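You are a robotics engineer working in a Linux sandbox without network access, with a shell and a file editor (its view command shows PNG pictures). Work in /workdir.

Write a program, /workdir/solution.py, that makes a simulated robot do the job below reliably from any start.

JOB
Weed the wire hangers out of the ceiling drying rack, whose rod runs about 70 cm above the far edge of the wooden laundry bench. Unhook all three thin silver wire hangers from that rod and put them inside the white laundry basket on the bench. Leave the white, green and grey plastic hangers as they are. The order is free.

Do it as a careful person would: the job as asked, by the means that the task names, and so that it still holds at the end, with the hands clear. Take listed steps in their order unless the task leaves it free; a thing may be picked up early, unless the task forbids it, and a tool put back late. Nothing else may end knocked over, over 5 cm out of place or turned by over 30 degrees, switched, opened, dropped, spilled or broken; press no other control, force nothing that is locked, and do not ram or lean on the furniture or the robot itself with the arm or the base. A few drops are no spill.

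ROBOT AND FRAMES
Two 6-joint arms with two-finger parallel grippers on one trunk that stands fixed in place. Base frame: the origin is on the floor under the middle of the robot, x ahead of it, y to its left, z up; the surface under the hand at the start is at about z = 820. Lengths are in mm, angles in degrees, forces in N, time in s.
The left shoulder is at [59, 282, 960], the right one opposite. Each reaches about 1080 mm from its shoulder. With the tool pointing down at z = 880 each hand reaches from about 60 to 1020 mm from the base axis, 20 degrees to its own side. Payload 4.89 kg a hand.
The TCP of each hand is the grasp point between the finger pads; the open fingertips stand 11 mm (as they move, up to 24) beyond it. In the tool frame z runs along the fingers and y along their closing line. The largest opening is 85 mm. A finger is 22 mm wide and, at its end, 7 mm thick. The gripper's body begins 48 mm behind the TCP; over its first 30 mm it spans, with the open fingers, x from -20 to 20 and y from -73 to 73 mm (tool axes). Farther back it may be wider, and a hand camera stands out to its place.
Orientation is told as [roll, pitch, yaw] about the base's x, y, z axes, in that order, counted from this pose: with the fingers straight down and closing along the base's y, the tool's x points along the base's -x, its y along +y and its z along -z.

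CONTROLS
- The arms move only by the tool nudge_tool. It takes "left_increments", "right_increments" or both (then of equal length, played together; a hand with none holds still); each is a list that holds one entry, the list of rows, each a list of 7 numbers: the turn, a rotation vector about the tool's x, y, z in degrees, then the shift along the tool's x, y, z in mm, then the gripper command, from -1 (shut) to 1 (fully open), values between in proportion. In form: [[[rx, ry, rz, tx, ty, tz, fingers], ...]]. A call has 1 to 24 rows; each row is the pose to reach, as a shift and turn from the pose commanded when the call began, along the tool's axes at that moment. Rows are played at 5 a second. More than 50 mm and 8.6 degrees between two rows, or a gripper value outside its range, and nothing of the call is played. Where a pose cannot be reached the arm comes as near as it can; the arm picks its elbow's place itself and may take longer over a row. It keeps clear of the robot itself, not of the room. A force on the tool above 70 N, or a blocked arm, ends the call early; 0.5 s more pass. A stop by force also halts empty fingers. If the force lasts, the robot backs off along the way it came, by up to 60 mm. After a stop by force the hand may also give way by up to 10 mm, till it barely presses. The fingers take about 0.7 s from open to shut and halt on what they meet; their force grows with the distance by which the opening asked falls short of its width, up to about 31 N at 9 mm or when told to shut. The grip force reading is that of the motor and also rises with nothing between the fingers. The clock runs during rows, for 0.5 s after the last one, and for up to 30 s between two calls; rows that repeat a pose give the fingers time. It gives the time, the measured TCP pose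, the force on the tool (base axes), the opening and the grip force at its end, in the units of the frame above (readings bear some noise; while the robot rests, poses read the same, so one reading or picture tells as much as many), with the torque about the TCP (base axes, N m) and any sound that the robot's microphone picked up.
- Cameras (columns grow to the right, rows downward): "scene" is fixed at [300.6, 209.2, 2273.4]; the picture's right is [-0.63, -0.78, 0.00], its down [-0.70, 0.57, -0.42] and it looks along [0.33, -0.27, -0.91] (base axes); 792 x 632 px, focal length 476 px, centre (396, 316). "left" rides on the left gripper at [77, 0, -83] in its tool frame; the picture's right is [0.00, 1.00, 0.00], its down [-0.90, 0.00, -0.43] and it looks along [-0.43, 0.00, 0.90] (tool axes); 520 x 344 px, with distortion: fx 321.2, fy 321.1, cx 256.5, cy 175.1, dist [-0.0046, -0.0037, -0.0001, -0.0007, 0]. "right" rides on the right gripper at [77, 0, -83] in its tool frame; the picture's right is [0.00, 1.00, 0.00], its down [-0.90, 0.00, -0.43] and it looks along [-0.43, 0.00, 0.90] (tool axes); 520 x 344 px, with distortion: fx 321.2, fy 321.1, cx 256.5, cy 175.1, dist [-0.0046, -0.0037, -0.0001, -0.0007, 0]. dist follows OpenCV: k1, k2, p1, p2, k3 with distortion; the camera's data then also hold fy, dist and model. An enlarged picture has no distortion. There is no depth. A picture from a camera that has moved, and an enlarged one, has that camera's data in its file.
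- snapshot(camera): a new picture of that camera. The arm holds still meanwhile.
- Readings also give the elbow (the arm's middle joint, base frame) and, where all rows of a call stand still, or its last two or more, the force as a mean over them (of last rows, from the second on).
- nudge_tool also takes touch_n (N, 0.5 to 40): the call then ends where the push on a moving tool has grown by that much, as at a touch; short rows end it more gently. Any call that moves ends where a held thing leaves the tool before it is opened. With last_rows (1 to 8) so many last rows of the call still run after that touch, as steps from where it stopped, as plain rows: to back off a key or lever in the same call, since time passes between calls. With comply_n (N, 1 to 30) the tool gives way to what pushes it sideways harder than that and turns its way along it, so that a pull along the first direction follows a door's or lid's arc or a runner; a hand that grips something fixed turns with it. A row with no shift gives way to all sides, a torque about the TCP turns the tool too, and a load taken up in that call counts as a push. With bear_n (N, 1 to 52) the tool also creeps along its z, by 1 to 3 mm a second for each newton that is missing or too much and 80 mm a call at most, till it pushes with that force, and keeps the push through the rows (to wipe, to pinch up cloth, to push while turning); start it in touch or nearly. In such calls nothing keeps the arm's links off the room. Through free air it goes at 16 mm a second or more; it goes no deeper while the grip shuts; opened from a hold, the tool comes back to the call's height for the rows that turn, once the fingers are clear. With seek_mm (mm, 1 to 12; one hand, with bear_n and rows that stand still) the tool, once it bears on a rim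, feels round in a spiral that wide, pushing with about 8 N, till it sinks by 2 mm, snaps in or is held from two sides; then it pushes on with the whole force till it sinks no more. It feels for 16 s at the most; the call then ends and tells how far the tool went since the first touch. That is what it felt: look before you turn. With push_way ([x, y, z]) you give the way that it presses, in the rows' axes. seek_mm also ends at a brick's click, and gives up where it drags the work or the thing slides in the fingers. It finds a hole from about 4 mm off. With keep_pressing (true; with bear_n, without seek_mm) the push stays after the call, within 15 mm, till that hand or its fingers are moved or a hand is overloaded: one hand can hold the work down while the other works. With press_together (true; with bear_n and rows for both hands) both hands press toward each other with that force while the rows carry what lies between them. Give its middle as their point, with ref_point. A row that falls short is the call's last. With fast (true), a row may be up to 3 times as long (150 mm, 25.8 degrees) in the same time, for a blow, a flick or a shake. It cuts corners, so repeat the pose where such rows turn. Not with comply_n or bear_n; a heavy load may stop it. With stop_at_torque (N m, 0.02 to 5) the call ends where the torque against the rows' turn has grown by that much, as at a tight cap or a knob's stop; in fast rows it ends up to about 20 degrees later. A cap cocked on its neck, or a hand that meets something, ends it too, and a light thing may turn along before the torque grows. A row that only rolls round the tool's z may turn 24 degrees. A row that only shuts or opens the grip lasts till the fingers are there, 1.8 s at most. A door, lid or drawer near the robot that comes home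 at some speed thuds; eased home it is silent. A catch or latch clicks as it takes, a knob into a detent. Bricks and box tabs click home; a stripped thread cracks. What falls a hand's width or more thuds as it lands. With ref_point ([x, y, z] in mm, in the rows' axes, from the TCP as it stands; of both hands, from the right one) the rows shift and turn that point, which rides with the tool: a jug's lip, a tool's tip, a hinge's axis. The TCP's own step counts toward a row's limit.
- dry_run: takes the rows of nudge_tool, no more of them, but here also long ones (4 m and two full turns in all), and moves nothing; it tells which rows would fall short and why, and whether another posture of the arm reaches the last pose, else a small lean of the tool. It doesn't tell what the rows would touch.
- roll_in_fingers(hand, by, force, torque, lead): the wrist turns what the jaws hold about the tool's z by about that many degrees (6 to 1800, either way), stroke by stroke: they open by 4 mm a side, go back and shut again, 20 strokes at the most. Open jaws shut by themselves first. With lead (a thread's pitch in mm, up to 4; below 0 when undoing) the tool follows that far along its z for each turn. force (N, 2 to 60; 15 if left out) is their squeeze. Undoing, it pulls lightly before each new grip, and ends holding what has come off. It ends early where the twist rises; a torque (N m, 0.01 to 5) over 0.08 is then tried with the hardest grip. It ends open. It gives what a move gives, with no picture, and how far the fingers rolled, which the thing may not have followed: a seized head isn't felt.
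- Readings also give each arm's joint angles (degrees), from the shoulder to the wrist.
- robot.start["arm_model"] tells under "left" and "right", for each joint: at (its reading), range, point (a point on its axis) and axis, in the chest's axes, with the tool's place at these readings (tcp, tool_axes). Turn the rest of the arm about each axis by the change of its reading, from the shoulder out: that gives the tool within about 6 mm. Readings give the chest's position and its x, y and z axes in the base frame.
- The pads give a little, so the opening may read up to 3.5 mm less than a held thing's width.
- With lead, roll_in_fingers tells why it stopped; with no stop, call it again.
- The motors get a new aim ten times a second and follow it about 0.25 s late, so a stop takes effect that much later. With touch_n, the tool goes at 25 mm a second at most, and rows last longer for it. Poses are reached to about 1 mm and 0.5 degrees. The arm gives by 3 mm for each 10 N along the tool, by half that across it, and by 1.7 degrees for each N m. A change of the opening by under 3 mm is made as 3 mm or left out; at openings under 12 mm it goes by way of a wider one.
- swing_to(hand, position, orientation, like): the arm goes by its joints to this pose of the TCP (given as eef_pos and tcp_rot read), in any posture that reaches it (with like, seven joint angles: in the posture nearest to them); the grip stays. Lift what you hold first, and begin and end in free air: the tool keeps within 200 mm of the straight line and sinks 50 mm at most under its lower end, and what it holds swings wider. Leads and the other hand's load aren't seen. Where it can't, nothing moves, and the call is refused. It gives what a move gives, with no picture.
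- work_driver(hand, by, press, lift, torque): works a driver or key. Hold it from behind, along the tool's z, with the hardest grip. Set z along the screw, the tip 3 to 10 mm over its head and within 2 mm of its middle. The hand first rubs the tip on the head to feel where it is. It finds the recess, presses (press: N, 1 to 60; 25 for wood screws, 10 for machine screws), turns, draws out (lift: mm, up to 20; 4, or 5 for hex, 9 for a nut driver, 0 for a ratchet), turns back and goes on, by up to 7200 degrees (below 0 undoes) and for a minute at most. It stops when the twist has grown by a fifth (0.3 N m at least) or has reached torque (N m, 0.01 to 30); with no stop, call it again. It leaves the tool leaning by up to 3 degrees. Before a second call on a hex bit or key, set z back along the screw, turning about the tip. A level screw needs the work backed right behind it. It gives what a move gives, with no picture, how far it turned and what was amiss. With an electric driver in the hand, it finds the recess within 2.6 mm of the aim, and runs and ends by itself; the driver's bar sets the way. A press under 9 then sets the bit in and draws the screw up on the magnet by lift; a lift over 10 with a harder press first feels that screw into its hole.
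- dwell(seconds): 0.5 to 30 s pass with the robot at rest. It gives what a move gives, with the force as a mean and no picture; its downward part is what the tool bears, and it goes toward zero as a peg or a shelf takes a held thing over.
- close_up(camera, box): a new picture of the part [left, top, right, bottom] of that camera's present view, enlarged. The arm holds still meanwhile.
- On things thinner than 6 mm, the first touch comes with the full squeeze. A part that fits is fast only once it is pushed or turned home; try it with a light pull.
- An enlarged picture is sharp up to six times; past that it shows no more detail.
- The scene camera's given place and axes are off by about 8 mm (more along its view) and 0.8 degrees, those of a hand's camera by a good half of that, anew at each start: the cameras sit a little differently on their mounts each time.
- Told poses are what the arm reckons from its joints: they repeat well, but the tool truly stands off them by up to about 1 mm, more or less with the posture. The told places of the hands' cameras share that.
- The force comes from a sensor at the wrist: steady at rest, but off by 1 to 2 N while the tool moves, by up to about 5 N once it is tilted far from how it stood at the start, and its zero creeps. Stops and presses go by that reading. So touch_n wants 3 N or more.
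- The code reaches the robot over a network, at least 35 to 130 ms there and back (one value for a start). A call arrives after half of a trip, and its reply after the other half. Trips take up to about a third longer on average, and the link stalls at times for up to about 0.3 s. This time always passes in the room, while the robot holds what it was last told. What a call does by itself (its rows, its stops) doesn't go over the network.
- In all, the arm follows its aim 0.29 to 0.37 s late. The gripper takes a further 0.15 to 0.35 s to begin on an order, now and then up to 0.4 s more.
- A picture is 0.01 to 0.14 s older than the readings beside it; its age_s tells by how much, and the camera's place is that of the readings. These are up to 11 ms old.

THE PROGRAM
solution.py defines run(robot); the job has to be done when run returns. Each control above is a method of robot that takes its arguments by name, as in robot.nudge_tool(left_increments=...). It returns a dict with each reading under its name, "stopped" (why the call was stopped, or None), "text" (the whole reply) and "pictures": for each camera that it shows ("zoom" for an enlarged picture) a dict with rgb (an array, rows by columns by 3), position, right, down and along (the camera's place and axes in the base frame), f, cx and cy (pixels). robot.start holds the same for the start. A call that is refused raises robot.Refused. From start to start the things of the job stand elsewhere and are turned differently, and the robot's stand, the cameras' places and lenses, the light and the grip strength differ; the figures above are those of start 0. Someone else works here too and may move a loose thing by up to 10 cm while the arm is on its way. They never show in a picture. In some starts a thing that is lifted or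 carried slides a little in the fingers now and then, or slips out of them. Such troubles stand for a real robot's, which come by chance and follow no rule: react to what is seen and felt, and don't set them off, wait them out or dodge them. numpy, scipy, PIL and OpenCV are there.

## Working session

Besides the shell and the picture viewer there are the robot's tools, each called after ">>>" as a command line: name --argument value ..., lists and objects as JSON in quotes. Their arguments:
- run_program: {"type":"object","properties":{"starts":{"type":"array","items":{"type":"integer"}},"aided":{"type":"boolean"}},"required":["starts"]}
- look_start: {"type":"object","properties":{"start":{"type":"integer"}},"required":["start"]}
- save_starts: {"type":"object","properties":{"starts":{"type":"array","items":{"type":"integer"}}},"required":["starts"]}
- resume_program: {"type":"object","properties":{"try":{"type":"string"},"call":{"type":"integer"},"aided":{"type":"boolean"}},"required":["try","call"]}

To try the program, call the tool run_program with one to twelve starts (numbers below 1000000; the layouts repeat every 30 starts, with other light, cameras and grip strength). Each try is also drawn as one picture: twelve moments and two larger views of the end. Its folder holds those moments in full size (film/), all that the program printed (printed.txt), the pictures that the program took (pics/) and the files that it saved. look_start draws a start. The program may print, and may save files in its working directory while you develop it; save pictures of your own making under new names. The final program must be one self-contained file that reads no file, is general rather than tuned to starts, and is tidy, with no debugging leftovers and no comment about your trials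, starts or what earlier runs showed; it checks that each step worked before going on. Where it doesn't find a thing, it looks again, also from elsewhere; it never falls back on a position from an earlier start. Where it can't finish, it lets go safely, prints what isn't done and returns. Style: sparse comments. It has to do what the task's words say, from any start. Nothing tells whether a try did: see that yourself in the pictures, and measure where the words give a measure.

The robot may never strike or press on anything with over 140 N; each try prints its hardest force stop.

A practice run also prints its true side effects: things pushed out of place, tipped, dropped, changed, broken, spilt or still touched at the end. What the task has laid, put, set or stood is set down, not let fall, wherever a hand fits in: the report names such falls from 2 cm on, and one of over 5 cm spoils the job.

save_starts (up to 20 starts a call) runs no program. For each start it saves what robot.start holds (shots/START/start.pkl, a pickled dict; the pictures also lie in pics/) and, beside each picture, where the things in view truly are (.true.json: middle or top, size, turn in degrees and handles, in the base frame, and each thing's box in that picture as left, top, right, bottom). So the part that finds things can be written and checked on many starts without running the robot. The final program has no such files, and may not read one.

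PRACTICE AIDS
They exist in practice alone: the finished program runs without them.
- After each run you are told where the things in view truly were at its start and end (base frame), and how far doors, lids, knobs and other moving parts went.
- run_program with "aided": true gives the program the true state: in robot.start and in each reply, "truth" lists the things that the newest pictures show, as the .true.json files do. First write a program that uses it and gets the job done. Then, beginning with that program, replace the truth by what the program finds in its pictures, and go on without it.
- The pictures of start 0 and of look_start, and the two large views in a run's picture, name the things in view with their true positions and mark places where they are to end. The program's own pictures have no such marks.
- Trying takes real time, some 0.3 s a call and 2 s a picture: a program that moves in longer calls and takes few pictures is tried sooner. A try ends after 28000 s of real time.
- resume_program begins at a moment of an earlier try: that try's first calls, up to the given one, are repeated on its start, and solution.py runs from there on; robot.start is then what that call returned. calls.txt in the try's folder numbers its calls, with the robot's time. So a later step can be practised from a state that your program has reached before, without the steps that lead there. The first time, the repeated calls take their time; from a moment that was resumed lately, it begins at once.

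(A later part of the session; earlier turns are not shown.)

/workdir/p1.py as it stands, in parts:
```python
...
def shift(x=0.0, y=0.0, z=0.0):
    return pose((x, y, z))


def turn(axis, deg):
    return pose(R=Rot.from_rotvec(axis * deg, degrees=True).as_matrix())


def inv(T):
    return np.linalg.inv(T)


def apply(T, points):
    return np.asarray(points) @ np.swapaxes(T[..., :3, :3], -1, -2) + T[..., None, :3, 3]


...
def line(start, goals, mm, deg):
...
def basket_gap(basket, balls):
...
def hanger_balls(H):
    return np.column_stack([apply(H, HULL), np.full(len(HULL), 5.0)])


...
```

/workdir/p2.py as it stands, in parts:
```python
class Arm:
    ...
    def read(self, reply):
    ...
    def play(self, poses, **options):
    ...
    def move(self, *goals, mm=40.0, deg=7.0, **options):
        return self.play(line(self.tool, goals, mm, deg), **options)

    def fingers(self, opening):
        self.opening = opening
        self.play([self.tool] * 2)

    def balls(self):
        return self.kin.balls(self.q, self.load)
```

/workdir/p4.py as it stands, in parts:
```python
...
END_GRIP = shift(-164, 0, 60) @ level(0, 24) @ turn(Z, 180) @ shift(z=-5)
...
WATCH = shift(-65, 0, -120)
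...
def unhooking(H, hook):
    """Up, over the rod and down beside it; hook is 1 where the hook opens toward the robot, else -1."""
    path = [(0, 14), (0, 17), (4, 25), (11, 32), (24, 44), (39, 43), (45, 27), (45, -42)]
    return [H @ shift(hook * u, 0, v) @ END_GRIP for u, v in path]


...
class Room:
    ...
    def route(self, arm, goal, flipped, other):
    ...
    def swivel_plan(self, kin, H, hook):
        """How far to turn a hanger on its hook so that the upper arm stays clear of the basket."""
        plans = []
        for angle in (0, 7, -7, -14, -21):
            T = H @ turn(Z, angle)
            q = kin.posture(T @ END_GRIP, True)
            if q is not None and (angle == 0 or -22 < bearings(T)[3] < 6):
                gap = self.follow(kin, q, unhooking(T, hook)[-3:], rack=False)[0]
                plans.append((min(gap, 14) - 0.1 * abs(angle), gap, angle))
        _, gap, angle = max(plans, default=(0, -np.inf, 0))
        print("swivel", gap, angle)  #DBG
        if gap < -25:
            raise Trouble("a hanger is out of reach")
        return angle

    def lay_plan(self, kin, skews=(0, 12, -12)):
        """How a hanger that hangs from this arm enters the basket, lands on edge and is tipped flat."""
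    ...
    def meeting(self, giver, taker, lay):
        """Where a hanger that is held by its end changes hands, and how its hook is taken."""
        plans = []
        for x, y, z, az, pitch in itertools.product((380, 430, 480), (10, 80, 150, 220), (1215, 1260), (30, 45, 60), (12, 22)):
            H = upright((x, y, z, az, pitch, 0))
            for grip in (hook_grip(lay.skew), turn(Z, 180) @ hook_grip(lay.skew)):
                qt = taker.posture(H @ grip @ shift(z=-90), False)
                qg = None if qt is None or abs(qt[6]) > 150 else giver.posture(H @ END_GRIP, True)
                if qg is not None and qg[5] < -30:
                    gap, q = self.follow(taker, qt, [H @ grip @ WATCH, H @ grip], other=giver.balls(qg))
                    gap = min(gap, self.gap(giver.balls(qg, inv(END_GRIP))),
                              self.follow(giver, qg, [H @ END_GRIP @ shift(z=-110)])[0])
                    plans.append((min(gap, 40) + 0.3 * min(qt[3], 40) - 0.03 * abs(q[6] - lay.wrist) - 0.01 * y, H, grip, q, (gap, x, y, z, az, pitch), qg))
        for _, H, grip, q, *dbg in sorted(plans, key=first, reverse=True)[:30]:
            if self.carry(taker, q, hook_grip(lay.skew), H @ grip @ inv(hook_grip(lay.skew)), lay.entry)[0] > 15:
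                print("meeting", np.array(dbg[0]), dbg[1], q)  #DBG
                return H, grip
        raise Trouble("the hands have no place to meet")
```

>>> run_program --starts '[0,1,5,7,11,12,13,18,8,22]' --aided true

```text
start 0: the program ran to its end; ended at 251 s after 121 calls; force stops 0; side effects: none; picture: runs/013_start0/film.png
truly, at the start (base frame, mm): wire hanger middle [940.0, -297.0, 1409.0], turned 4.0 degrees; laundry basket middle [530.0, -51.0, 955.0], turned -12.0 degrees; wire hanger middle [940.0, -210.0, 1409.0], turned 163.0 degrees; wire hanger middle [940.0, -141.0, 1409.0], turned -17.0 degrees; plastic hanger middle [940.0, 289.0, 1410.0], turned -175.0 degrees
truly, at the end (base frame, mm): wire hanger middle [516.0, -77.0, 826.0], turned 173.0 degrees; laundry basket middle [528.0, -51.0, 955.0], turned -13.0 degrees; wire hanger middle [543.0, -80.0, 830.0], turned -13.0 degrees; wire hanger middle [515.0, -60.0, 834.0], turned 178.0 degrees; plastic hanger middle [940.0, 21.0, 1405.0], turned 167.0 degrees; plastic hanger middle [940.0, 43.0, 1410.0], turned -12.0 degrees; plastic hanger middle [940.0, 0.0, 1410.0], turned -15.0 degrees; plastic hanger middle [940.0, -21.0, 1410.0], turned -16.0 degrees; plastic hanger middle [940.0, 102.0, 1410.0], turned -1.0 degrees
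truly, parts that move: right rack extension slides from -190 (shut) to 120 (open) mm: 0 at the start, 0 to 0 on the way, 0 at the end; peg jaw turns from 0 (shut) to 16 (open) degrees: -0 at the start, -0 to -0 on the way, -0 at the end; peg jaw turns from 0 (shut) to 16 (open) degrees: -0 at the start, -0 to -0 on the way, -0 at the end; peg jaw turns from 0 (shut) to 16 (open) degrees: -0 at the start, -0 to -0 on the way, -0 at the end; peg jaw turns from 0 (shut) to 16 (open) degrees: -0 at the start, -0 to -0 on the way, -0 at the end; peg jaw turns from 0 (shut) to 16 (open) degrees: -0 at the start, -0 to -0 on the way, -0 at the end; drying rack slides from 0 (shut) to 850 (open) mm: -0 at the start, -0 to -0 on the way, -0 at the end
meeting [  96.2  380.   150.  1215.    45.    22. ] [ 54.2 -15.6   0.   97.7  -5.9 -99.2  -0.3] [ -3.4  -8.9   0.   66.4  53.6  62.1 134.1]
swivel 118.63493408660898 0
   pre [0. 0. 0.] 4.0 0 
   grip [ 0.9 -2.1  0. ] 3.0 1 
force 27.3 moment [-4. 34.  5.]
   off [-0.6 -0.4 -1.1] 4.0 0 
   meet [-1.   0.7  0.7] 45.0 22 
   near [-1.7  0.   0.4] 45.0 22 
width 53.2 30.9 [-0.5 -1.  -1.2]
   taken [-0.5 -0.3 -1. ] 45.0 22 
carry 15.309280294960047
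   entry [-0.7  0.6 -0.7] 168.0 13 
down 18.022919282250356 (82, 0, -5.0)
  t 73.2 left [550.3, 43.9, 1018.1] F [-0.1, -0.7, 0.1] w 53.2 ['stopped in row 13 (left hand): the force on the tool changed by as much as ']
touch 0.10000000000002274
  t 82.8 left [510.6, -147.3, 858.0] F [0.7, -0.3, -1.7] w 53.2 ['stopped in row 12 (left hand): the force on the tool changed by as much as ']
   flat [ 13.3 -15.2   4.4] 178.0 88 [823.0, 886.0]
   free [11.1 -0.   1.7] 178.0 90 [824.0, 828.0]
swivel 167.20158859553763 0
   pre [0. 0. 0.] 163.0 0 
   grip [0. 0. 0.] 163.0 0 
force 27.0 moment [ 1. 25.  9.]
   off [ 0.8 -0.4 -0.3] 163.0 0 
   meet [ 0.4 -0.  -0.9] -135.0 22 
   near [ 0.4 -0.  -0.9] -135.0 22 
width 53.2 30.5 [-0.3 -1.1 -1. ]
   taken [ 2.   0.6 -0.3] -135.0 22 
carry 15.302065946902133
   entry [ 0.8  1.4 -0.4] -12.0 12 
down 22.016582796307432 (82, 0, 5.0)
  t 154.3 left [551.3, 49.5, 1018.7] F [0.4, -0.1, -0.3] w 53.2 ['stopped in row 12 (left hand): the force on the tool changed by as much as ']
touch 0.7000000000000455
  t 164.2 left [510.0, -145.6, 853.8] F [0.3, -0.6, -1.4] w 53.2 ['stopped in row 12 (left hand): the force on the tool changed by as much as ']
   flat [ 9.3 15.4 13.6] 173.0 90 [824.0, 828.0]
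   free [-10.6   1.    2.2] -21.0 90 [828.0, 832.0]
swivel 125.01206956701893 0
   pre [0. 0. 0.] -17.0 0 
   grip [ 0.3 -1.   0. ] -17.0 0 
force 26.9 moment [ 8. 31.  4.]
   off [ 0.5 -1.  -0.9] -17.0 0 
   meet [ 0. -0.  0.] 45.0 22 
   near [ 1.  -0.7 -0.6] 45.0 22 
width 53.2 30.8 [ 2.4  2.2 -1.1]
   taken [-0.8  0.1 -1. ] 45.0 22 
carry 15.301278480227538
   entry [-0.7  0.4 -1.1] 168.0 13 
down 23.073059391493082 (82, 0, -5.0)
  t 235.9 left [551.6, 53.1, 1019.7] F [-0.1, -0.8, -0.4] w 53.2 ['stopped in row 12 (left hand): the force on the tool changed by as much as ']
touch 1.7000000000000455
   flat [ 14.8 -16.1   5.7] 178.0 94 [813.0, 899.0]
   free [12.8  2.   1.9] 178.0 90 [832.0, 836.0]

start 1: the program ran to its end; ended at 58 s after 30 calls; force stops 0; side effects: wire hanger is still touched; picture: runs/013_start1/film.png
truly, at the start (base frame, mm): wire hanger middle [940.0, -397.0, 1409.0], turned 4.0 degrees; laundry basket middle [357.0, -420.0, 955.0], turned 89.0 degrees; wire hanger middle [940.0, -310.0, 1409.0], turned 163.0 degrees; wire hanger middle [940.0, -241.0, 1409.0], turned -17.0 degrees; plastic hanger middle [592.0, 415.0, 823.0], turned -90.0 degrees; plastic hanger middle [940.0, 289.0, 1410.0], turned 3.0 degrees; sponge middle [300.0, 300.0, 836.0]
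truly, at the end (base frame, mm): wire hanger middle [394.0, 160.0, 1295.0], turned 45.0 degrees; laundry basket middle [357.0, -420.0, 955.0], turned 89.0 degrees; wire hanger middle [940.0, -310.0, 1409.0], turned 163.0 degrees; wire hanger middle [940.0, -241.0, 1409.0], turned -17.0 degrees; plastic hanger middle [940.0, -121.0, 1410.0], turned -16.0 degrees; plastic hanger middle [940.0, -100.0, 1410.0], turned -15.0 degrees
truly, parts that move: right rack extension slides from -190 (shut) to 120 (open) mm: 0 at the start, 0 to 0 on the way, 0 at the end
meeting [  73.6  380.   150.  1215.    45.    12. ] [ 54.7 -20.2   0.  110.9  12.9 -99.5  -2. ] [ -1.3  -9.6   0.   66.   52.1  60.6 136.5]
swivel 14.473616055463623 -14
   pre [0. 0. 0.] 4.0 0 
   grip [-0.3 -4.1  0. ] -10.0 1 
force 25.5 moment [ 5. 21.  3.]
   off [ 0.1 -4.9  0.2] -10.0 1 
   meet [-0.  -2.8 -1.2] 45.0 12 
   near [-0.7 -3.5 -1.4] 45.0 13 
width 53.2 28.3 [0.2 0.1 2.2]
   taken [-0.4 -0.4  0.4] 45.0 12 
carry -62.60002648865131

start 5: the program ran to its end; ended at 57 s after 30 calls; force stops 0; side effects: wire hanger is still touched; picture: runs/013_start5/film.png
truly, at the start (base frame, mm): wire hanger middle [940.0, -297.0, 1409.0], turned 4.0 degrees; laundry basket middle [356.0, -250.0, 955.0], turned -90.0 degrees; wire hanger middle [940.0, -211.0, 1409.0], turned 163.0 degrees; wire hanger middle [940.0, -141.0, 1409.0], turned -17.0 degrees; plastic hanger middle [940.0, 289.0, 1410.0], turned -176.0 degrees
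truly, at the end (base frame, mm): wire hanger middle [390.0, 90.0, 1241.0], turned 45.0 degrees; laundry basket middle [364.0, -253.0, 955.0], turned -89.0 degrees; wire hanger middle [940.0, -211.0, 1409.0], turned 163.0 degrees; wire hanger middle [940.0, -141.0, 1409.0], turned -17.0 degrees
truly, parts that move: right rack extension slides from -190 (shut) to 120 (open) mm: 0 at the start, 0 to 0 on the way, 0 at the end
meeting [  72.7  380.    80.  1215.    45.    12. ] [ 42.9 -32.2   0.  117.1   7.  -87.9   0.4] [ 15.4  -7.9   0.   66.4  69.   71.1 154.1]
swivel 15.689808750456308 0
   pre [0. 0. 0.] 4.0 0 
   grip [0. 0. 0.] 4.0 0 
force 17.7 moment [  6.  30. -14.]
   off [ 0.6  0.1 -0.5] 4.0 0 
   meet [  7.4  -0.  -49.7] 45.0 26 
   near [  8.1   0.7 -49.6] 45.0 26 
width 53.2 20.7 [ 1.4 -1.1  0.2]
   taken [ 2.5  1.1 -3.5] 45.0 27 
carry -9.129481147812413

start 7: the program ran to its end; ended at 273 s after 126 calls; force stops 0; side effects: none; picture: runs/013_start7/film.png
truly, at the start (base frame, mm): wire hanger middle [940.0, -397.0, 1409.0], turned 4.0 degrees; laundry basket middle [352.0, -135.0, 955.0], turned 83.0 degrees; wire hanger middle [940.0, -310.0, 1409.0], turned 163.0 degrees; wire hanger middle [940.0, -241.0, 1409.0], turned -17.0 degrees; plastic hanger middle [592.0, 415.0, 823.0], turned -90.0 degrees; plastic hanger middle [940.0, 289.0, 1410.0], turned 3.0 degrees
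truly, at the end (base frame, mm): wire hanger middle [330.0, -123.0, 826.0], turned 91.0 degrees; laundry basket middle [356.0, -136.0, 955.0], turned 84.0 degrees; wire hanger middle [328.0, -132.0, 830.0], turned -99.0 degrees; wire hanger middle [345.0, -129.0, 858.0], turned 87.0 degrees; plastic hanger middle [940.0, -121.0, 1410.0], turned -16.0 degrees; plastic hanger middle [940.0, -100.0, 1410.0], turned -15.0 degrees
truly, parts that move: right rack extension slides from -190 (shut) to 120 (open) mm: 0 at the start, 0 to 0 on the way, 0 at the end; peg jaw turns from 0 (shut) to 16 (open) degrees: -0 at the start, -0 to -0 on the way, -0 at the end; peg jaw turns from 0 (shut) to 16 (open) degrees: -0 at the start, -0 to -0 on the way, -0 at the end; drying rack slides from 0 (shut) to 850 (open) mm: -0 at the start, -0 to -0 on the way, -0 at the end
meeting [  84.9  380.    80.  1215.    45.    12. ] [ 42.9 -32.1   0.  117.1   7.  -88.    0.4] [ 15.4  -7.9   0.   66.4  69.   71.1 154.1]
swivel -7.142571694243671 -21
   pre [0. 0. 0.] 4.0 0 
   grip [0. 0. 0.] -17.0 1 
  t 35.8 right [821.8, -360.8, 1410.2] F [-0.9, -3.3, -3.1] w 4.1 ['the right upper arm leant on something, up to 7 N']
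force 18.0 moment [ 8. 30.  4.]
   off [ 1.1  0.2 -2.9] -17.0 1 
   meet [  2.9   0.7 -11.8] 45.0 15 
   near [  2.3  -0.  -12. ] 45.0 15 
width 53.0 21.4 [ 0.5 -1.2  0.9]
   taken [ 0.7 -1.  -2.4] 45.0 16 
carry 40.26606789005328
   entry [ 0.7 -1.5 -1.6] 83.0 0 
down 27.939735604946762 (82, -20, -5.0)
  t 78.0 left [449.1, -146.6, 1019.0] F [-0.6, -1.1, -0.2] w 53.0 ['stopped in row 12 (left hand): the force on the tool changed by as much as ']
touch 1.0
   flat [13.7 -3.3  3.4] 93.0 85 [821.0, 865.0]
   free [12.6  0.   2.7] 93.0 90 [824.0, 828.0]
swivel 37.495729136486574 0
   pre [0. 0. 0.] 163.0 0 
   grip [0. 0. 0.] 163.0 0 
force 18.3 moment [11. 23. -5.]
   off [ 0.1 -0.2  0.4] 163.0 0 
   meet [ 0.2 -0.7  0.9] -135.0 12 
   near [ 0.9 -1.4  1. ] -135.0 12 
width 53.0 21.7 [ 0.8  0.4 -0.2]
   taken [-0.9 -0.4  0.4] -135.0 12 
carry 38.69553613482252
   entry [ 8.4 -0.7 -1.7] -98.0 6 
down 25.431928915148262 (82, -20, 5.0)
  t 168.3 left [453.3, -147.6, 1031.7] F [-0.6, -0.5, -1.4] w 52.4 ['stopped in row 6 (left hand): the force on the tool changed by as much as w']
touch 13.700000000000045
  t 176.8 left [266.9, -124.3, 902.1] F [-0.6, 0.4, -0.2] w 51.7 ['stopped in row 10 (left hand): the force on the tool changed by as much as ']
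   flat [ 9.2 14.6  8.4] 91.0 90 [824.0, 828.0]
   free [-8.9  1.   1. ] -110.0 90 [828.0, 832.0]
swivel 10.929160290905514 0
   pre [0. 0. 0.] -17.0 0 
   grip [0. 0. 0.] -17.0 0 
force 17.7 moment [ 7. 17. -2.]
   off [ 1.1 -0.3  0.6] -17.0 0 
   meet [ 1.1 -1.4  0.1] 45.0 13 
   near [ 1.1 -1.4  0.1] 45.0 12 
width 53.0 21.9 [ 1.2  0.5 -0.4]
   taken [-1.6  0.1 -0.7] 45.0 12 
carry 42.064769527281484
   entry [-5.6  0.1 -1.6] 82.0 4 
down 23.08072162632258 (82, -20, -5.0)
  t 258.4 left [457.7, -148.4, 1030.6] F [-0.6, 0.0, -1.0] w 52.7 ['stopped in row 6 (left hand): the force on the tool changed by as much as w']
touch 12.599999999999909
  t 267.4 left [265.9, -125.1, 886.6] F [0.5, -0.1, -0.9] w 52.7 ['stopped in row 11 (left hand): the force on the tool changed by as much as ']
   flat [ 0.1 11.3 13.8] -99.0 90 [828.0, 832.0]
   free [ 0.1  6.  14.2] -99.0 90 [828.0, 832.0]

start 11: the program ran to its end; ended at 269 s after 126 calls; force stops 0; side effects: none; picture: runs/013_start11/film.png
truly, at the start (base frame, mm): wire hanger middle [940.0, -397.0, 1409.0], turned 4.0 degrees; laundry basket middle [407.0, -162.0, 955.0], turned 74.0 degrees; wire hanger middle [940.0, -311.0, 1409.0], turned 163.0 degrees; wire hanger middle [940.0, -241.0, 1409.0], turned -17.0 degrees; plastic hanger middle [592.0, 415.0, 823.0], turned -90.0 degrees; plastic hanger middle [940.0, 289.0, 1410.0], turned 3.0 degrees; sponge middle [300.0, 300.0, 836.0]
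truly, at the end (base frame, mm): wire hanger middle [385.0, -161.0, 826.0], turned 83.0 degrees; laundry basket middle [407.0, -162.0, 955.0], turned 74.0 degrees; wire hanger middle [383.0, -148.0, 830.0], turned -102.0 degrees; wire hanger middle [405.0, -149.0, 857.0], turned 86.0 degrees; plastic hanger middle [940.0, -122.0, 1410.0], turned -17.0 degrees; plastic hanger middle [940.0, -100.0, 1410.0], turned -15.0 degrees
truly, parts that move: right rack extension slides from -190 (shut) to 120 (open) mm: 0 at the start, 0 to 0 on the way, 0 at the end; peg jaw turns from 0 (shut) to 16 (open) degrees: -0 at the start, -0 to -0 on the way, -0 at the end; peg jaw turns from 0 (shut) to 16 (open) degrees: -0 at the start, -0 to -0 on the way, -0 at the end; peg jaw turns from 0 (shut) to 16 (open) degrees: -0 at the start, -0 to -0 on the way, -0 at the end; drying rack slides from 0 (shut) to 850 (open) mm: -0 at the start, -0 to -0 on the way, -0 at the end
    45.    12. ] [ 42.9 -32.1   0.  117.1   7.  -87.9   0.4] [ 15.4  -7.9   0.   66.4  69.   71.1 154.1]
swivel 17.216996560499766 -14
   pre [0. 0. 0.] 4.0 0 
   grip [-0.3  2.   0. ] -9.0 1 
force 31.0 moment [ 6. 24.  0.]
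   off [-0.3  0.9  0.2] -10.0 1 
   meet [ 1.4  1.4 -0.9] 45.0 12 
   near [ 0.7  0.7 -1.1] 45.0 12 
width 53.3 34.3 [-0.8 -0.6  1.1]
   taken [-0.5 -0.5 -0.9] 45.0 12 
carry 27.2207808659373
   entry [-0.3 -1.  -0.7] 74.0 12 
down 27.96739658016017 (82, -20, -5.0)
  t 78.5 left [500.7, -189.3, 1017.5] F [0.2, -0.4, 0.9] w 53.3 ['stopped in row 14 (left hand): the force on the tool changed by as much as ']
touch -0.5
  t 86.2 left [327.0, -139.8, 904.9] F [-0.4, -0.7, -1.4] w 53.3 ['stopped in row 8 (left hand): the force on the tool changed by as much as w']
   flat [ 14.8 -35.8  -5.7] 88.0 69 [819.0, 930.0]
   free [11.4 -0.  -3.3] 86.0 90 [824.0, 828.0]
swivel 67.33781153110257 0
   pre [0. 0. 0.] 163.0 0 
   grip [0. 0. 0.] 163.0 0 
force 30.9 moment [11. 14. -9.]
   off [-0.   0.2  0.9] 163.0 1 
   meet [ 1.7 -0.7 -6. ] -135.0 14 
   near [ 1.7 -0.7 -6. ] -135.0 14 
width 53.3 34.2 [0.7 2.4 1.8]
   taken [-0.8  1.3 -1.7] -135.0 14 
carry 26.403151921286735
   entry [12.8  0.8 -3.4] -109.0 2 
down 25.464245247476484 (82, -20, 5.0)
  t 166.3 left [503.9, -190.6, 1039.3] F [-0.3, -0.6, -1.2] w 52.6 ['stopped in row 3 (left hand): the force on the tool changed by as much as w']
touch 21.299999999999955
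  t 173.4 left [338.3, -142.0, 940.6] F [-0.3, 0.0, -1.8] w 51.8 ['stopped in row 7 (left hand): the force on the tool changed by as much as w']
   flat [-13.1  15.2  12.5] 78.0 90 [824.0, 828.0]
   free [-7.9  1.   9.8] -121.0 90 [828.0, 832.0]
swivel 40.56865254758591 0
   pre [0. 0. 0.] -17.0 0 
   grip [ 0.3 -1.   0. ] -17.0 0 
force 31.1 moment [ 8. 18. -2.]
   off [-0.6 -1.3  0.2] -17.0 0 
   meet [  4.1   1.4 -20.8] 45.0 18 
   near [  4.8   0.7 -20.6] 45.0 18 
width 53.3 34.5 [-1.2 -1.2  0.8]
   taken [ 2.7 -1.7 -0.5] 45.0 18 
carry 26.939044748506632
   entry [-9.1 -0.6 -3.2] 75.0 18 
down 23.11784415026102 (82, -20, -5.0)
  t 255.4 left [508.8, -191.0, 1034.2] F [0.1, 0.9, -0.6] w 52.6 ['stopped in row 5 (left hand): the force on the tool changed by as much as w']
touch 16.200000000000045
  t 264.0 left [325.5, -139.3, 899.0] F [-0.5, -1.0, -0.5] w 52.9 ['stopped in row 10 (left hand): the force on the tool changed by as much as ']
   flat [-5.1 14.9 10.5] 83.0 90 [824.0, 828.0]
   free [-5.1 10.  11.4] 83.0 90 [824.0, 828.0]

start 12: the program ran to its end; ended at 215 s after 114 calls; force stops 0; side effects: none; picture: runs/013_start12/film.png
truly, at the start (base frame, mm): wire hanger middle [940.0, -197.0, 1409.0], turned 4.0 degrees; laundry basket middle [374.0, 107.0, 955.0], turned -91.0 degrees; wire hanger middle [940.0, -110.0, 1409.0], turned 163.0 degrees; wire hanger middle [940.0, -41.0, 1409.0], turned -17.0 degrees; clothes peg middle [609.0, -227.0, 825.0], turned -15.0 degrees; peg jaw middle [615.0, -221.0, 825.0], turned to -0.0 degrees (shut 0.0, open 16.0)
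truly, at the end (base frame, mm): wire hanger middle [400.0, 100.0, 826.0], turned -85.0 degrees; laundry basket middle [374.0, 107.0, 955.0], turned -91.0 degrees; wire hanger middle [388.0, 125.0, 830.0], turned 91.0 degrees; wire hanger middle [384.0, 95.0, 834.0], turned -82.0 degrees; sock clip middle [894.0, -497.0, 1702.0], turned to -0.0 degrees (shut 0.0, open 30.0); sock clip middle [894.0, -553.0, 1702.0], turned to -0.0 degrees (shut 0.0, open 30.0)
truly, parts that move: peg jaw turns from 0 (shut) to 16 (open) degrees: -0 at the start, -0 to -0 on the way, -0 at the end; right rack extension slides from -190 (shut) to 120 (open) mm: 0 at the start, 0 to 0 on the way, 0 at the end; rack link turns from -92 (shut) to 92 (open) degrees: 0 at the start, 0 to 0 on the way, 0 at the end; peg jaw turns from 0 (shut) to 16 (open) degrees: -0 at the start, -0 to -0 on the way, -0 at the end; peg jaw turns from 0 (shut) to 16 (open) degrees: -0 at the start, -0 to -0 on the way, -0 at the end; peg jaw turns from 0 (shut) to 16 (open) degrees: -0 at the start, -0 to -0 on the way, -0 at the end; peg jaw turns from 0 (shut) to 16 (open) degrees: -0 at the start, -0 to -0 on the way, -0 at the end; peg jaw turns from 0 (shut) to 16 (open) degrees: -0 at the start, -0 to -0 on the way, -0 at the end
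meeting [  66.6  380.    80.  1215.    45.    22. ] [ 43.1 -26.2   0.  104.1 -10.1 -88.1   0.1] [  7.1  -6.3   0.   66.   61.3  61.9 146.1]
swivel 127.90334633158028 0
   pre [0. 0. 0.] 4.0 0 
   grip [-0.1 -1.   0. ] 4.0 0 
force 29.9 moment [-3. 26.  7.]
   off [ 0.2 -0.9 -0.7] 4.0 0 
   meet [ 0.7 -0.7  0.3] 45.0 22 
   near [ 0.7 -0.7  0.3] 45.0 22 
width 53.2 33.5 [-0.7  0.4  0. ]
   taken [-2.1 -0.1 -0.5] 45.0 23 
carry 53.78763719969727
   entry [-1.2  0.   0.1] -91.0 1 
down 27.933031568023935 (82, -10, -5.0)
  t 64.0 left [275.9, 108.3, 1019.7] F [-0.4, -0.2, -0.1] w 53.2 ['stopped in row 13 (left hand): the force on the tool changed by as much as ']
touch 1.7000000000000455
   flat [ 12.7 -12.4   3. ] -81.0 89 [823.0, 880.0]
   free [10.7  0.   1.2] -82.0 90 [824.0, 828.0]
swivel 111.468765325974 0
   pre [0. 0. 0.] 163.0 0 
   grip [1.  0.3 0. ] 163.0 0 
force 30.3 moment [12. 29. -2.]
   off [ 0.2  0.1 -1.3] 163.0 0 
   meet [ 0.8 -1.4 -1.8] -135.0 22 
   near [ 0.8 -0.  -1.8] -135.0 22 
width 53.2 34.0 [-1.9 -0.9  1.2]
   taken [ 1.7  1.4 -0.6] -135.0 22 
carry 49.659653459227606
   entry [ 0.4  1.3 -0.3] 89.0 0 
down 25.42516977792026 (82, -10, 5.0)
  t 131.6 left [272.1, 109.0, 1018.5] F [0.1, 0.4, 0.5] w 53.2 ['stopped in row 13 (left hand): the force on the tool changed by as much as ']
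touch 0.5
  t 140.9 left [467.3, 104.9, 869.1] F [-0.5, 0.4, -0.1] w 53.2 ['stopped in row 12 (left hand): the force on the tool changed by as much as ']
   flat [ 6.5 15.  11.2] -85.0 90 [824.0, 828.0]
   free [-10.3   1.    1.8] 79.0 90 [828.0, 832.0]
swivel 58.95101364268152 0
   pre [0. 0. 0.] -17.0 0 
   grip [0.7 1.2 0. ] -16.0 1 
force 29.6 moment [ 5. 22.  3.]
   off [ 0.4  0.3 -0.7] -17.0 1 
   meet [ 0.1  0.7 -2.1] 45.0 22 
   near [-0.3  0.7 -1.1] 45.0 22 
width 53.2 34.3 [-0.5 -0.1 -0.8]
   taken [ 0.9 -1.  -0. ] 45.0 22 
carry 50.7297504187101
   entry [ 0.6 -0.8  0.8] -91.0 1 
down 23.07394650000245 (82, 0, -5.0)
  t 200.0 left [269.0, 107.9, 1017.0] F [-0.5, 0.5, 0.3] w 53.2 ['stopped in row 13 (left hand): the force on the tool changed by as much as ']
touch -1.0
   flat [ 12.8 -14.4   3.3] -82.0 93 [818.0, 889.0]
   free [11.8  2.   0.2] -82.0 90 [832.0, 836.0]

start 13: the program ran to its end; ended at 256 s after 126 calls; force stops 0; side effects: none; picture: runs/013_start13/film.png
truly, at the start (base frame, mm): wire hanger middle [940.0, -297.0, 1409.0], turned 4.0 degrees; laundry basket middle [380.0, -176.0, 955.0], turned -90.0 degrees; wire hanger middle [940.0, -210.0, 1409.0], turned 163.0 degrees; wire hanger middle [940.0, -141.0, 1409.0], turned -17.0 degrees; plastic hanger middle [940.0, 289.0, 1410.0], turned -175.0 degrees
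truly, at the end (base frame, mm): wire hanger middle [353.0, -164.0, 826.0], turned 98.0 degrees; laundry basket middle [380.0, -176.0, 955.0], turned -90.0 degrees; wire hanger middle [363.0, -173.0, 830.0], turned -95.0 degrees; wire hanger middle [361.0, -170.0, 834.0], turned 102.0 degrees
truly, parts that move: right rack extension slides from -190 (shut) to 120 (open) mm: 0 at the start, 0 to 0 on the way, 0 at the end; sock clip turns from 0 (shut) to 30 (open) degrees: -0 at the start, -0 to -0 on the way, -0 at the end; sock clip turns from 0 (shut) to 30 (open) degrees: -0 at the start, -0 to -0 on the way, -0 at the end; sock clip turns from 0 (shut) to 30 (open) degrees: -0 at the start, -0 to -0 on the way, -0 at the end; peg jaw turns from 0 (shut) to 16 (open) degrees: -0 at the start, -0 to -0 on the way, -0 at the end; peg jaw turns from 0 (shut) to 16 (open) degrees: -0 at the start, -0 to -0 on the way, -0 at the end; peg jaw turns from 0 (shut) to 16 (open) degrees: -0 at the start, -0 to -0 on the way, -0 at the end; peg jaw turns from 0 (shut) to 16 (open) degrees: -0 at the start, -0 to -0 on the way, -0 at the end
45.    12. ] [ 42.9 -32.1   0.  117.1   7.  -88.    0.4] [ 15.4  -7.9   0.   66.4  69.   71.1 154.1]
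swivel 38.76647227169077 0
   pre [0. 0. 0.] 4.0 0 
   grip [ 0.9 -1.1  0. ] 4.0 0 
force 33.8 moment [ 1. 18.  1.]
   off [ 0.1  0.2 -0.2] 4.0 1 
   meet [  2.7   0.7 -10.9] 45.0 15 
   near [  3.6  -0.  -11.7] 45.0 15 
width 53.3 37.0 [ 0.9 -0.9  2.8]
   taken [ 1.4  0.5 -1.8] 45.0 15 
carry 37.00290664213675
   entry [ 1.2  0.4 -2.2] 89.0 11 
down 25.243568424722085 (82, -20, -5.0)
  t 72.4 left [477.8, -175.1, 1026.8] F [0.2, 0.0, -1.0] w 52.8 ['stopped in row 8 (left hand): the force on the tool changed by as much as w']
touch 8.799999999999955
  t 80.6 left [291.2, -177.0, 901.7] F [0.2, -2.8, 1.8] w 52.8 ['stopped in row 10 (left hand): the force on the tool changed by as much as ']
   flat [ 16.  -42.7   3. ] 105.0 79 [817.0, 947.0]
   free [10.  0.  4.] 102.0 90 [824.0, 828.0]
swivel 91.39571838031193 0
   pre [0. 0. 0.] 163.0 0 
   grip [0. 0. 0.] 163.0 0 
force 33.6 moment [ 6. 24.  3.]
   off [ 0.4 -0.  -0.7] 163.0 0 
   meet [  7.7  -0.7 -27.2] -135.0 20 
   near [  7.7  -0.7 -27.2] -135.0 20 
width 53.3 37.9 [-0.8 -3.1  3.4]
   taken [ 2.9 -0.8 -2.8] -135.0 20 
carry 27.788419657934043
   entry [ 2.9 -0.4 -2.8] -90.0 10 
down 25.442411774759094 (82, -20, 5.0)
  t 159.1 left [482.6, -176.0, 1025.3] F [0.0, 0.4, -0.1] w 53.3 ['stopped in row 10 (left hand): the force on the tool changed by as much as ']
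touch 7.2999999999999545
  t 168.2 left [288.6, -174.9, 878.8] F [0.3, -0.7, 0.9] w 52.3 ['stopped in row 11 (left hand): the force on the tool changed by as much as ']
   flat [ 2.  15.3 13.1] 98.0 90 [824.0, 828.0]
   free [-10.   1.  -1.] -102.0 90 [828.0, 832.0]
swivel 50.339277554838816 0
   pre [0. 0. 0.] -17.0 0 
   grip [0. 0. 0.] -17.0 1 
force 34.1 moment [ 5. 24.  5.]
   off [-0.3 -0.1 -1. ] -17.0 1 
   meet [  4.5   1.4 -15.6] 45.0 17 
   near [  4.5   1.4 -15.6] 45.0 17 
width 53.3 37.8 [ 0.1 -1.6  2. ]
   taken [ 2.1 -0.4 -2.8] 45.0 17 
carry 36.8856926204849
   entry [-5.2 -0.5 -4.6] 91.0 16 
down 23.092873761937483 (82, -20, -5.0)
  t 245.7 left [486.7, -175.4, 1036.7] F [0.6, 0.4, -0.9] w 52.8 ['stopped in row 3 (left hand): the force on the tool changed by as much as w']
touch 18.700000000000045
  t 251.4 left [329.6, -176.2, 963.1] F [-0.2, -1.8, 0.2] w 53.3 ['stopped in row 4 (left hand): the force on the tool changed by as much as w']
   flat [ 3.  10.3  6.7] -95.0 90 [828.0, 832.0]
   free [3. 6. 7.] -95.0 90 [828.0, 832.0]

start 18: the program ran to its end; ended at 242 s after 129 calls; force stops 0; side effects: none; picture: runs/013_start18/film.png
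truly, at the start (base frame, mm): wire hanger middle [940.0, -197.0, 1409.0], turned 4.0 degrees; laundry basket middle [352.0, -234.0, 955.0], turned 88.0 degrees; wire hanger middle [940.0, -110.0, 1409.0], turned 163.0 degrees; wire hanger middle [940.0, -41.0, 1409.0], turned -17.0 degrees
truly, at the end (base frame, mm): wire hanger middle [330.0, -239.0, 826.0], turned 85.0 degrees; laundry basket middle [352.0, -234.0, 955.0], turned 87.0 degrees; wire hanger middle [480.0, -225.0, 927.0], turned -89.0 degrees; wire hanger middle [466.0, -247.0, 934.0], turned 88.0 degrees; peg jaw middle [615.0, -431.0, 825.0], turned to -0.0 degrees (shut 0.0, open 16.0); clothes peg middle [692.0, -390.0, 825.0], turned -70.0 degrees; peg jaw middle [700.0, -392.0, 825.0], turned to -0.0 degrees (shut 0.0, open 16.0); sock clip middle [894.0, -497.0, 1702.0], turned to -0.0 degrees (shut 0.0, open 30.0); sock clip middle [894.0, -553.0, 1702.0], turned to -0.0 degrees (shut 0.0, open 30.0)
truly, parts that move: right rack extension slides from -190 (shut) to 120 (open) mm: 0 at the start, 0 to 0 on the way, 0 at the end; rack link turns from -92 (shut) to 92 (open) degrees: 0 at the start, 0 to 0 on the way, 0 at the end; peg jaw turns from 0 (shut) to 16 (open) degrees: -0 at the start, -0 to -0 on the way, -0 at the end; peg jaw turns from 0 (shut) to 16 (open) degrees: -0 at the start, -0 to -0 on the way, -0 at the end; sock clip turns from 0 (shut) to 30 (open) degrees: -0 at the start, -0 to -0 on the way, -0 at the end; sock clip turns from 0 (shut) to 30 (open) degrees: -0 at the start, -0 to -0 on the way, -0 at the end; drying rack slides from 0 (shut) to 850 (open) mm: -0 at the start, -0 to -0 on the way, -0 at the end
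meeting [  63.6  380.    80.  1215.    45.    12. ] [ 42.9 -32.2   0.  117.1   7.  -87.9   0.4] [ 15.4  -7.9   0.   66.4  69.   71.1 154.1]
swivel 25.126021872792208 0
   pre [0. 0. 0.] 4.0 0 
   grip [0. 0. 0.] 4.0 0 
force 16.1 moment [ 1. 29.  0.]
   off [0.1 0.  0.1] 4.0 0 
   meet [ 0.9 -0.   1. ] 45.0 12 
   near [ 1.6 -0.7  1.2] 45.0 12 
width 53.0 20.0 [1.1 1.8 0.1]
   taken [-2.1 -0.4 -0.7] 45.0 12 
carry 8.410984421386686
   entry [-4.8 -0.9 -0.7] 88.0 16 
down 20.39302439843827 (82, -20, -5.0)
touch 53.700000000000045
   flat [  -6.6 -160.2  -92.8] 86.0 9 [845.0, 1125.0]
   free [-5.8  0.   3.8] 85.0 90 [824.0, 828.0]
swivel 60.41935530798662 0
   pre [0. 0. 0.] 163.0 0 
   grip [0.7 1.2 0. ] 164.0 1 
force 15.9 moment [ 3. 21.  8.]
   off [ 1.   1.3 -2. ] 163.0 1 
   meet [  5.6   0.7 -24.5] -135.0 19 
   near [  5.6   0.7 -24.5] -135.0 19 
width 53.0 19.4 [ 0.3 -0.3 -0.1]
   taken [ 2.7 -0.5 -2.4] -135.0 19 
carry 7.146711721641225
   entry [ 9.8 -0.5 -3. ] -92.0 5 
down 25.530021857590583 (82, -10, 5.0)
touch 59.59999999999991
   flat [-5.8 14.4  6.9] 85.0 90 [824.0, 828.0]
   free [-5.8  5.   7.8] 85.0 90 [824.0, 828.0]
swivel 20.317884353988333 7
   pre [0. 0. 0.] -17.0 0 
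   grip [ 0.3 -2.   0. ] -11.0 1 
force 16.7 moment [ 4. 17.  2.]
   off [ 0.8 -0.6 -1.1] -10.0 1 
   meet [ 3.  -1.4 -8.8] 44.0 15 
   near [ 3.  -1.4 -8.8] 45.0 15 
width 53.0 19.6 [ 1.3  0.7 -0.6]
   taken [ 0.5 -0.9 -1.5] 45.0 15 
carry 6.331292448979525
   entry [-4.3 -1.  -1.9] 87.0 15 
down 22.867523979775513 (82, -10, -5.0)
touch 58.0
   flat [-5.8 15.  10.9] 85.0 90 [824.0, 828.0]
   free [-5.8 10.  11.8] 85.0 90 [824.0, 828.0]

start 8: the program ran to its end; ended at 230 s after 114 calls; force stops 0; side effects: wire hanger is still touched; picture: runs/013_start8/film.png
truly, at the start (base frame, mm): wire hanger middle [940.0, -297.0, 1409.0], turned 4.0 degrees; laundry basket middle [380.0, -213.0, 955.0], turned -90.0 degrees; wire hanger middle [940.0, -210.0, 1409.0], turned 163.0 degrees; wire hanger middle [940.0, -141.0, 1409.0], turned -17.0 degrees; plastic hanger middle [940.0, 289.0, 1410.0], turned -175.0 degrees
truly, at the end (base frame, mm): wire hanger middle [352.0, -184.0, 826.0], turned 71.0 degrees; laundry basket middle [380.0, -214.0, 955.0], turned -90.0 degrees; wire hanger middle [363.0, -224.0, 830.0], turned -103.0 degrees; wire hanger middle [389.0, 91.0, 1240.0], turned 45.0 degrees
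truly, parts that move: right rack extension slides from -190 (shut) to 120 (open) mm: 0 at the start, 0 to 0 on the way, 0 at the end; sock clip turns from 0 (shut) to 30 (open) degrees: -0 at the start, -0 to -0 on the way, -0 at the end; sock clip turns from 0 (shut) to 30 (open) degrees: -0 at the start, -0 to -0 on the way, -0 at the end; sock clip turns from 0 (shut) to 30 (open) degrees: -0 at the start, -0 to -0 on the way, -0 at the end; peg jaw turns from 0 (shut) to 16 (open) degrees: -0 at the start, -0 to -0 on the way, -0 at the end; peg jaw turns from 0 (shut) to 16 (open) degrees: -0 at the start, -0 to -0 on the way, -0 at the end; peg jaw turns from 0 (shut) to 16 (open) degrees: -0 at the start, -0 to -0 on the way, -0 at the end; peg jaw turns from 0 (shut) to 16 (open) degrees: -0 at the start, -0 to -0 on the way, -0 at the end
meeting [  99.4  380.    80.  1215.    45.    12. ] [ 43.  -32.1   0.  117.1   7.  -88.    0.4] [ 15.4  -7.9   0.   66.5  69.   71.1 154. ]
swivel 38.893653271717255 0
   pre [0. 0. 0.] 4.0 0 
   grip [0. 0. 0.] 4.0 0 
force 18.0 moment [ 1. 16.  0.]
   off [-0.4  0.9 -0.7] 4.0 0 
   meet [  5.5   0.7 -30.7] 45.0 20 
   near [  5.5   0.7 -30.7] 45.0 20 
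width 53.2 21.0 [-2.2 -3.9 -1.5]
   taken [ 2.5 -0.1 -3.7] 45.0 21 
carry 25.84706769920269
   entry [-10.8   0.7  -8.8] 93.0 20 
down 21.885189743547755 (82, -20, -5.0)
  t 75.0 left [477.3, -212.4, 1036.4] F [1.0, -0.5, -2.2] w 52.4 ['stopped in row 4 (left hand): the force on the tool changed by as much as w']
touch 18.40000000000009
  t 79.4 left [346.4, -213.9, 994.1] F [0.1, -0.2, 0.5] w 52.9 ['stopped in row 1 (left hand): the force on the tool changed by as much as w']
   flat [  0.  -90.5  29. ] 105.0 1 [824.0, 1043.0]
   free [-18. -84.  75.] 105.0 39 [823.0, 997.0]
swivel 91.5174946235569 0
   pre [0. 0. 0.] 163.0 0 
   grip [0.7 1.2 0. ] 163.0 1 
force 18.2 moment [ 6. 21.  7.]
   off [ 1.   0.7 -4.1] 163.0 1 
   meet [  4.7   0.7 -13.5] -135.0 16 
   near [  4.3  -0.  -14.6] -135.0 16 
width 53.2 21.5 [-0.2 -2.4 -1.5]
   taken [ 2.  -0.5 -2.1] -135.0 16 
carry 35.24649876772128
   entry [ 0.7  0.  -2. ] -90.0 11 
down 25.50622376148162 (82, -10, 5.0)
  t 158.6 left [482.3, -212.6, 1030.8] F [1.6, 0.4, -1.5] w 52.9 ['stopped in row 6 (left hand): the force on the tool changed by as much as w']
touch 12.799999999999955
  t 167.2 left [292.9, -212.1, 898.2] F [-0.2, 2.0, -0.2] w 53.2 ['stopped in row 10 (left hand): the force on the tool changed by as much as ']
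   flat [29.  15.3 13.1] 71.0 90 [824.0, 828.0]
   free [-11.   1.   3.] -103.0 90 [828.0, 832.0]
swivel 50.522791287864266 0
   pre [0. 0. 0.] -17.0 0 
   grip [0.4 2.2 0. ] -17.0 1 
force 18.6 moment [ 2. 20.  9.]
   off [-0.   0.8 -2.4] -17.0 1 
   meet [  7.4   1.4 -49.7] 46.0 26 
   near [  7.4   1.4 -49.7] 46.0 26 
width 53.7 22.3 [-2.3 -1.8 -1.6]
   taken [ 3.3  0.6 -4.7] 45.0 27 
carry -1.9090658647021748

start 22: the program ran to its end; ended at 266 s after 126 calls; force stops 0; side effects: none; picture: runs/013_start22/film.png
truly, at the start (base frame, mm): wire hanger middle [940.0, -297.0, 1409.0], turned 4.0 degrees; laundry basket middle [380.0, -122.0, 955.0], turned -90.0 degrees; wire hanger middle [940.0, -210.0, 1409.0], turned 163.0 degrees; wire hanger middle [940.0, -141.0, 1409.0], turned -17.0 degrees; plastic hanger middle [940.0, 289.0, 1410.0], turned -175.0 degrees
truly, at the end (base frame, mm): wire hanger middle [357.0, -127.0, 826.0], turned 95.0 degrees; laundry basket middle [380.0, -122.0, 955.0], turned -90.0 degrees; wire hanger middle [366.0, -127.0, 830.0], turned -108.0 degrees; wire hanger middle [358.0, -126.0, 834.0], turned 88.0 degrees
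truly, parts that move: right rack extension slides from -190 (shut) to 120 (open) mm: 0 at the start, 0 to 0 on the way, 0 at the end; sock clip turns from 0 (shut) to 30 (open) degrees: -0 at the start, -0 to -0 on the way, -0 at the end; peg jaw turns from 0 (shut) to 16 (open) degrees: -0 at the start, -0 to -0 on the way, -0 at the end; peg jaw turns from 0 (shut) to 16 (open) degrees: -0 at the start, -0 to -0 on the way, -0 at the end; peg jaw turns from 0 (shut) to 16 (open) degrees: -0 at the start, -0 to -0 on the way, -0 at the end; drying rack slides from 0 (shut) to 850 (open) mm: -0 at the start, -0 to -0 on the way, -0 at the end
meeting [  74.7  380.    80.  1215.    45.    12. ] [ 42.9 -32.1   0.  117.1   7.  -87.9   0.4] [ 15.4  -7.9   0.   66.4  69.   71.1 154.1]
swivel 38.94251938336072 0
   pre [0. 0. 0.] 4.0 0 
   grip [0. 0. 0.] 4.0 0 
force 17.0 moment [ 0. 26.  2.]
   off [-0.2 -0.6 -0.8] 4.0 0 
   meet [-0.2 -0.  -0.2] 45.0 12 
   near [-0.9 -0.7 -0.4] 45.0 12 
width 53.0 20.9 [-0.6  0.1 -0.7]
   taken [-0.6 -0.6  0.5] 45.0 12 
carry 63.12970989507966
   entry [-1.  -0.1 -0.5] 90.0 0 
down 27.938839903928937 (82, -20, -5.0)
  t 76.8 left [478.5, -122.1, 1017.8] F [0.8, -0.5, -1.3] w 53.0 ['stopped in row 13 (left hand): the force on the tool changed by as much as ']
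touch -0.20000000000004547
  t 85.4 left [288.7, -121.8, 884.2] F [-0.9, -0.4, -1.5] w 53.0 ['stopped in row 10 (left hand): the force on the tool changed by as much as ']
   flat [ 14.  -22.9   0.3] 101.0 74 [820.0, 903.0]
   free [12.  0.  1.] 100.0 90 [824.0, 828.0]
swivel 91.53820261414097 0
   pre [0. 0. 0.] 163.0 0 
   grip [ 0.3 -1.   0. ] 163.0 0 
force 17.3 moment [ 7. 19.  1.]
   off [ 1.3 -0.9 -2.8] 163.0 1 
   meet [ 3.  -1.4 -8.8] -135.0 15 
   near [ 3.2 -1.4 -9.7] -135.0 15 
width 53.0 20.1 [-1.1  0.9 -0.1]
   taken [ 2.4  1.8 -1.9] -135.0 15 
carry 55.39140798546177
   entry [10.6  2.5 -4.1] -91.0 8 
down 25.431037372403452 (82, -20, 5.0)
  t 166.8 left [482.1, -121.9, 1019.8] F [0.5, 0.0, -0.5] w 52.6 ['stopped in row 12 (left hand): the force on the tool changed by as much as ']
touch 1.7999999999999545
  t 171.8 left [343.0, -121.4, 963.6] F [0.2, -0.6, -1.3] w 52.6 ['stopped in row 2 (left hand): the force on the tool changed by as much as w']
   flat [-5.  14.6  8.1] 95.0 90 [824.0, 828.0]
   free [-6.  1.  0.] -109.0 90 [828.0, 832.0]
swivel 50.42554767654785 0
   pre [0. 0. 0.] -17.0 0 
   grip [ 0.3 -1.   0. ] -17.0 0 
force 17.4 moment [ 9. 19.  0.]
   off [  3.4  -0.3 -14.9] -18.0 4 
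   meet [  5.2  -1.4 -25.7] 45.0 19 
   near [  5.2  -1.4 -25.7] 45.0 19 
width 53.0 20.4 [-2.4 -1.  -1. ]
   taken [ 1.4 -0.2 -2.8] 44.0 20 
carry 26.54931831509169
   entry [-7.5 -0.2 -6.1] 89.0 5 
down 23.07983978573383 (82, -20, -5.0)
  t 251.2 left [486.2, -122.2, 1034.3] F [1.4, 0.0, -0.7] w 52.3 ['stopped in row 4 (left hand): the force on the tool changed by as much as w']
touch 16.299999999999955
   flat [-5.   9.9  3.7] -108.0 90 [828.0, 832.0]
   free [-5.  6.  4.] -108.0 90 [828.0, 832.0]
```

```bash
cd /workdir && cat > e7.py <<'EOF'

def run(robot):
    np.set_printoptions(precision=1,suppress=True)
    out=open('out.txt','w')
    R,L=Arm(robot,'right'),Arm(robot,'left')
    def snap(tag,A,expect):
        r=robot.snapshot(camera=A.side)
        c=apply(expect,[(0,0,83)])[0]
        x=min([x for x in r['truth'] if x['name']=='wire hanger'],key=lambda x:np.linalg.norm(x['centre']-c))
        print(tag,A.last['time_s'],(x['centre']-c)@expect[:3,:3],x['tilt'],c.round(),round(basket_gap(W.basket,hanger_balls(expect))),round(basket_gap(W.basket,A.kin.balls(A.q))),A.width,file=out,flush=True)
    t=robot.start['truth']
    b=[x for x in t if 'laundry' in x['name']][0];W=Room(shift(*b['centre'][:2])@turn(Z,b['yaw']))
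    lay=W.lay_plan(L.kin); M,G=W.meeting(R.kin,L.kin,lay);E=END_GRIP
    h=min([x for x in t if x['name']=='wire hanger'],key=lambda x:x['centre'][1])
    H=shift(*h['centre'][:2],1326)@turn(Z,h['yaw'])
    R.opening=24
    R.move(*W.route(R,H@shift(-150)@E,True,L.balls()))
    L.move(*W.route(L,M@G@WATCH,False,R.balls()))
    R.move(H@E@shift(z=-70));R.move(H@E,mm=12);R.fingers(0)
    way=unhooking(H,1)
    R.move(*way[:-1],mm=7);R.move(way[-1],mm=15);snap('off',R,R.tool@inv(E))
    for T in (H@shift(-50,0,-45),H@shift(-170,-20,-60),H@shift(-300,-20,-120)@turn(Y,12)):
        R.move(T@E,mm=25);snap('out',R,R.tool@inv(E))
    R.load=inv(E)
    way=line(R.tool,W.route(R,M@E,True,L.balls()),30,6)
    for k in range(0,len(way),6):
        R.play(way[k:k+6]);snap('way',R,R.tool@inv(E))
    for k in range(4):
        R.read(robot.dwell(seconds=5));snap('wait',R,R.tool@inv(E))
EOF
sed -i 's/                print("meeting"/                if 0: print("meeting"/; s/        print("swivel"/        if 0: print("swivel"/' p4.py; cat p1.py p2.py p4.py e7.py > solution.py
```

```text
(no output)
```

>>> run_program --starts '[8,5]' --aided true

```text
start 8: the program ran to its end; ended at 64 s after 32 calls; force stops 0; side effects: wire hanger is still touched; picture: runs/014_start8/film.png
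truly, at the start (base frame, mm): wire hanger middle [940.0, -297.0, 1409.0], turned 4.0 degrees; laundry basket middle [380.0, -213.0, 955.0], turned -90.0 degrees; wire hanger middle [940.0, -210.0, 1409.0], turned 163.0 degrees; wire hanger middle [940.0, -141.0, 1409.0], turned -17.0 degrees; plastic hanger middle [940.0, 289.0, 1410.0], turned -175.0 degrees
truly, at the end (base frame, mm): wire hanger middle [393.0, 93.0, 1286.0], turned 45.0 degrees; laundry basket middle [380.0, -213.0, 955.0], turned -90.0 degrees; wire hanger middle [940.0, -210.0, 1409.0], turned 163.0 degrees; wire hanger middle [940.0, -141.0, 1409.0], turned -17.0 degrees
truly, parts that move: right rack extension slides from -190 (shut) to 120 (open) mm: 0 at the start, 0 to 0 on the way, 0 at the end; sock clip turns from 0 (shut) to 30 (open) degrees: -0 at the start, -0 to -0 on the way, -0 at the end; sock clip turns from 0 (shut) to 30 (open) degrees: -0 at the start, -0 to -0 on the way, -0 at the end; sock clip turns from 0 (shut) to 30 (open) degrees: -0 at the start, -0 to -0 on the way, -0 at the end

start 5: the program ran to its end; ended at 65 s after 32 calls; force stops 0; side effects: wire hanger is still touched; picture: runs/014_start5/film.png
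truly, at the start (base frame, mm): wire hanger middle [940.0, -297.0, 1409.0], turned 4.0 degrees; laundry basket middle [356.0, -250.0, 955.0], turned -90.0 degrees; wire hanger middle [940.0, -211.0, 1409.0], turned 163.0 degrees; wire hanger middle [940.0, -141.0, 1409.0], turned -17.0 degrees; plastic hanger middle [940.0, 289.0, 1410.0], turned -176.0 degrees
truly, at the end (base frame, mm): wire hanger middle [392.0, 93.0, 1273.0], turned 45.0 degrees; laundry basket middle [363.0, -253.0, 955.0], turned -89.0 degrees; wire hanger middle [940.0, -211.0, 1409.0], turned 163.0 degrees; wire hanger middle [940.0, -141.0, 1409.0], turned -17.0 degrees
truly, parts that move: right rack extension slides from -190 (shut) to 120 (open) mm: 0 at the start, 0 to 0 on the way, 0 at the end
  t 35.3 right [489.2, -348.8, 1297.8] F [1.5, -3.4, 1.5] w 4.0 ['the right upper arm leant on something, up to 5 N']
```

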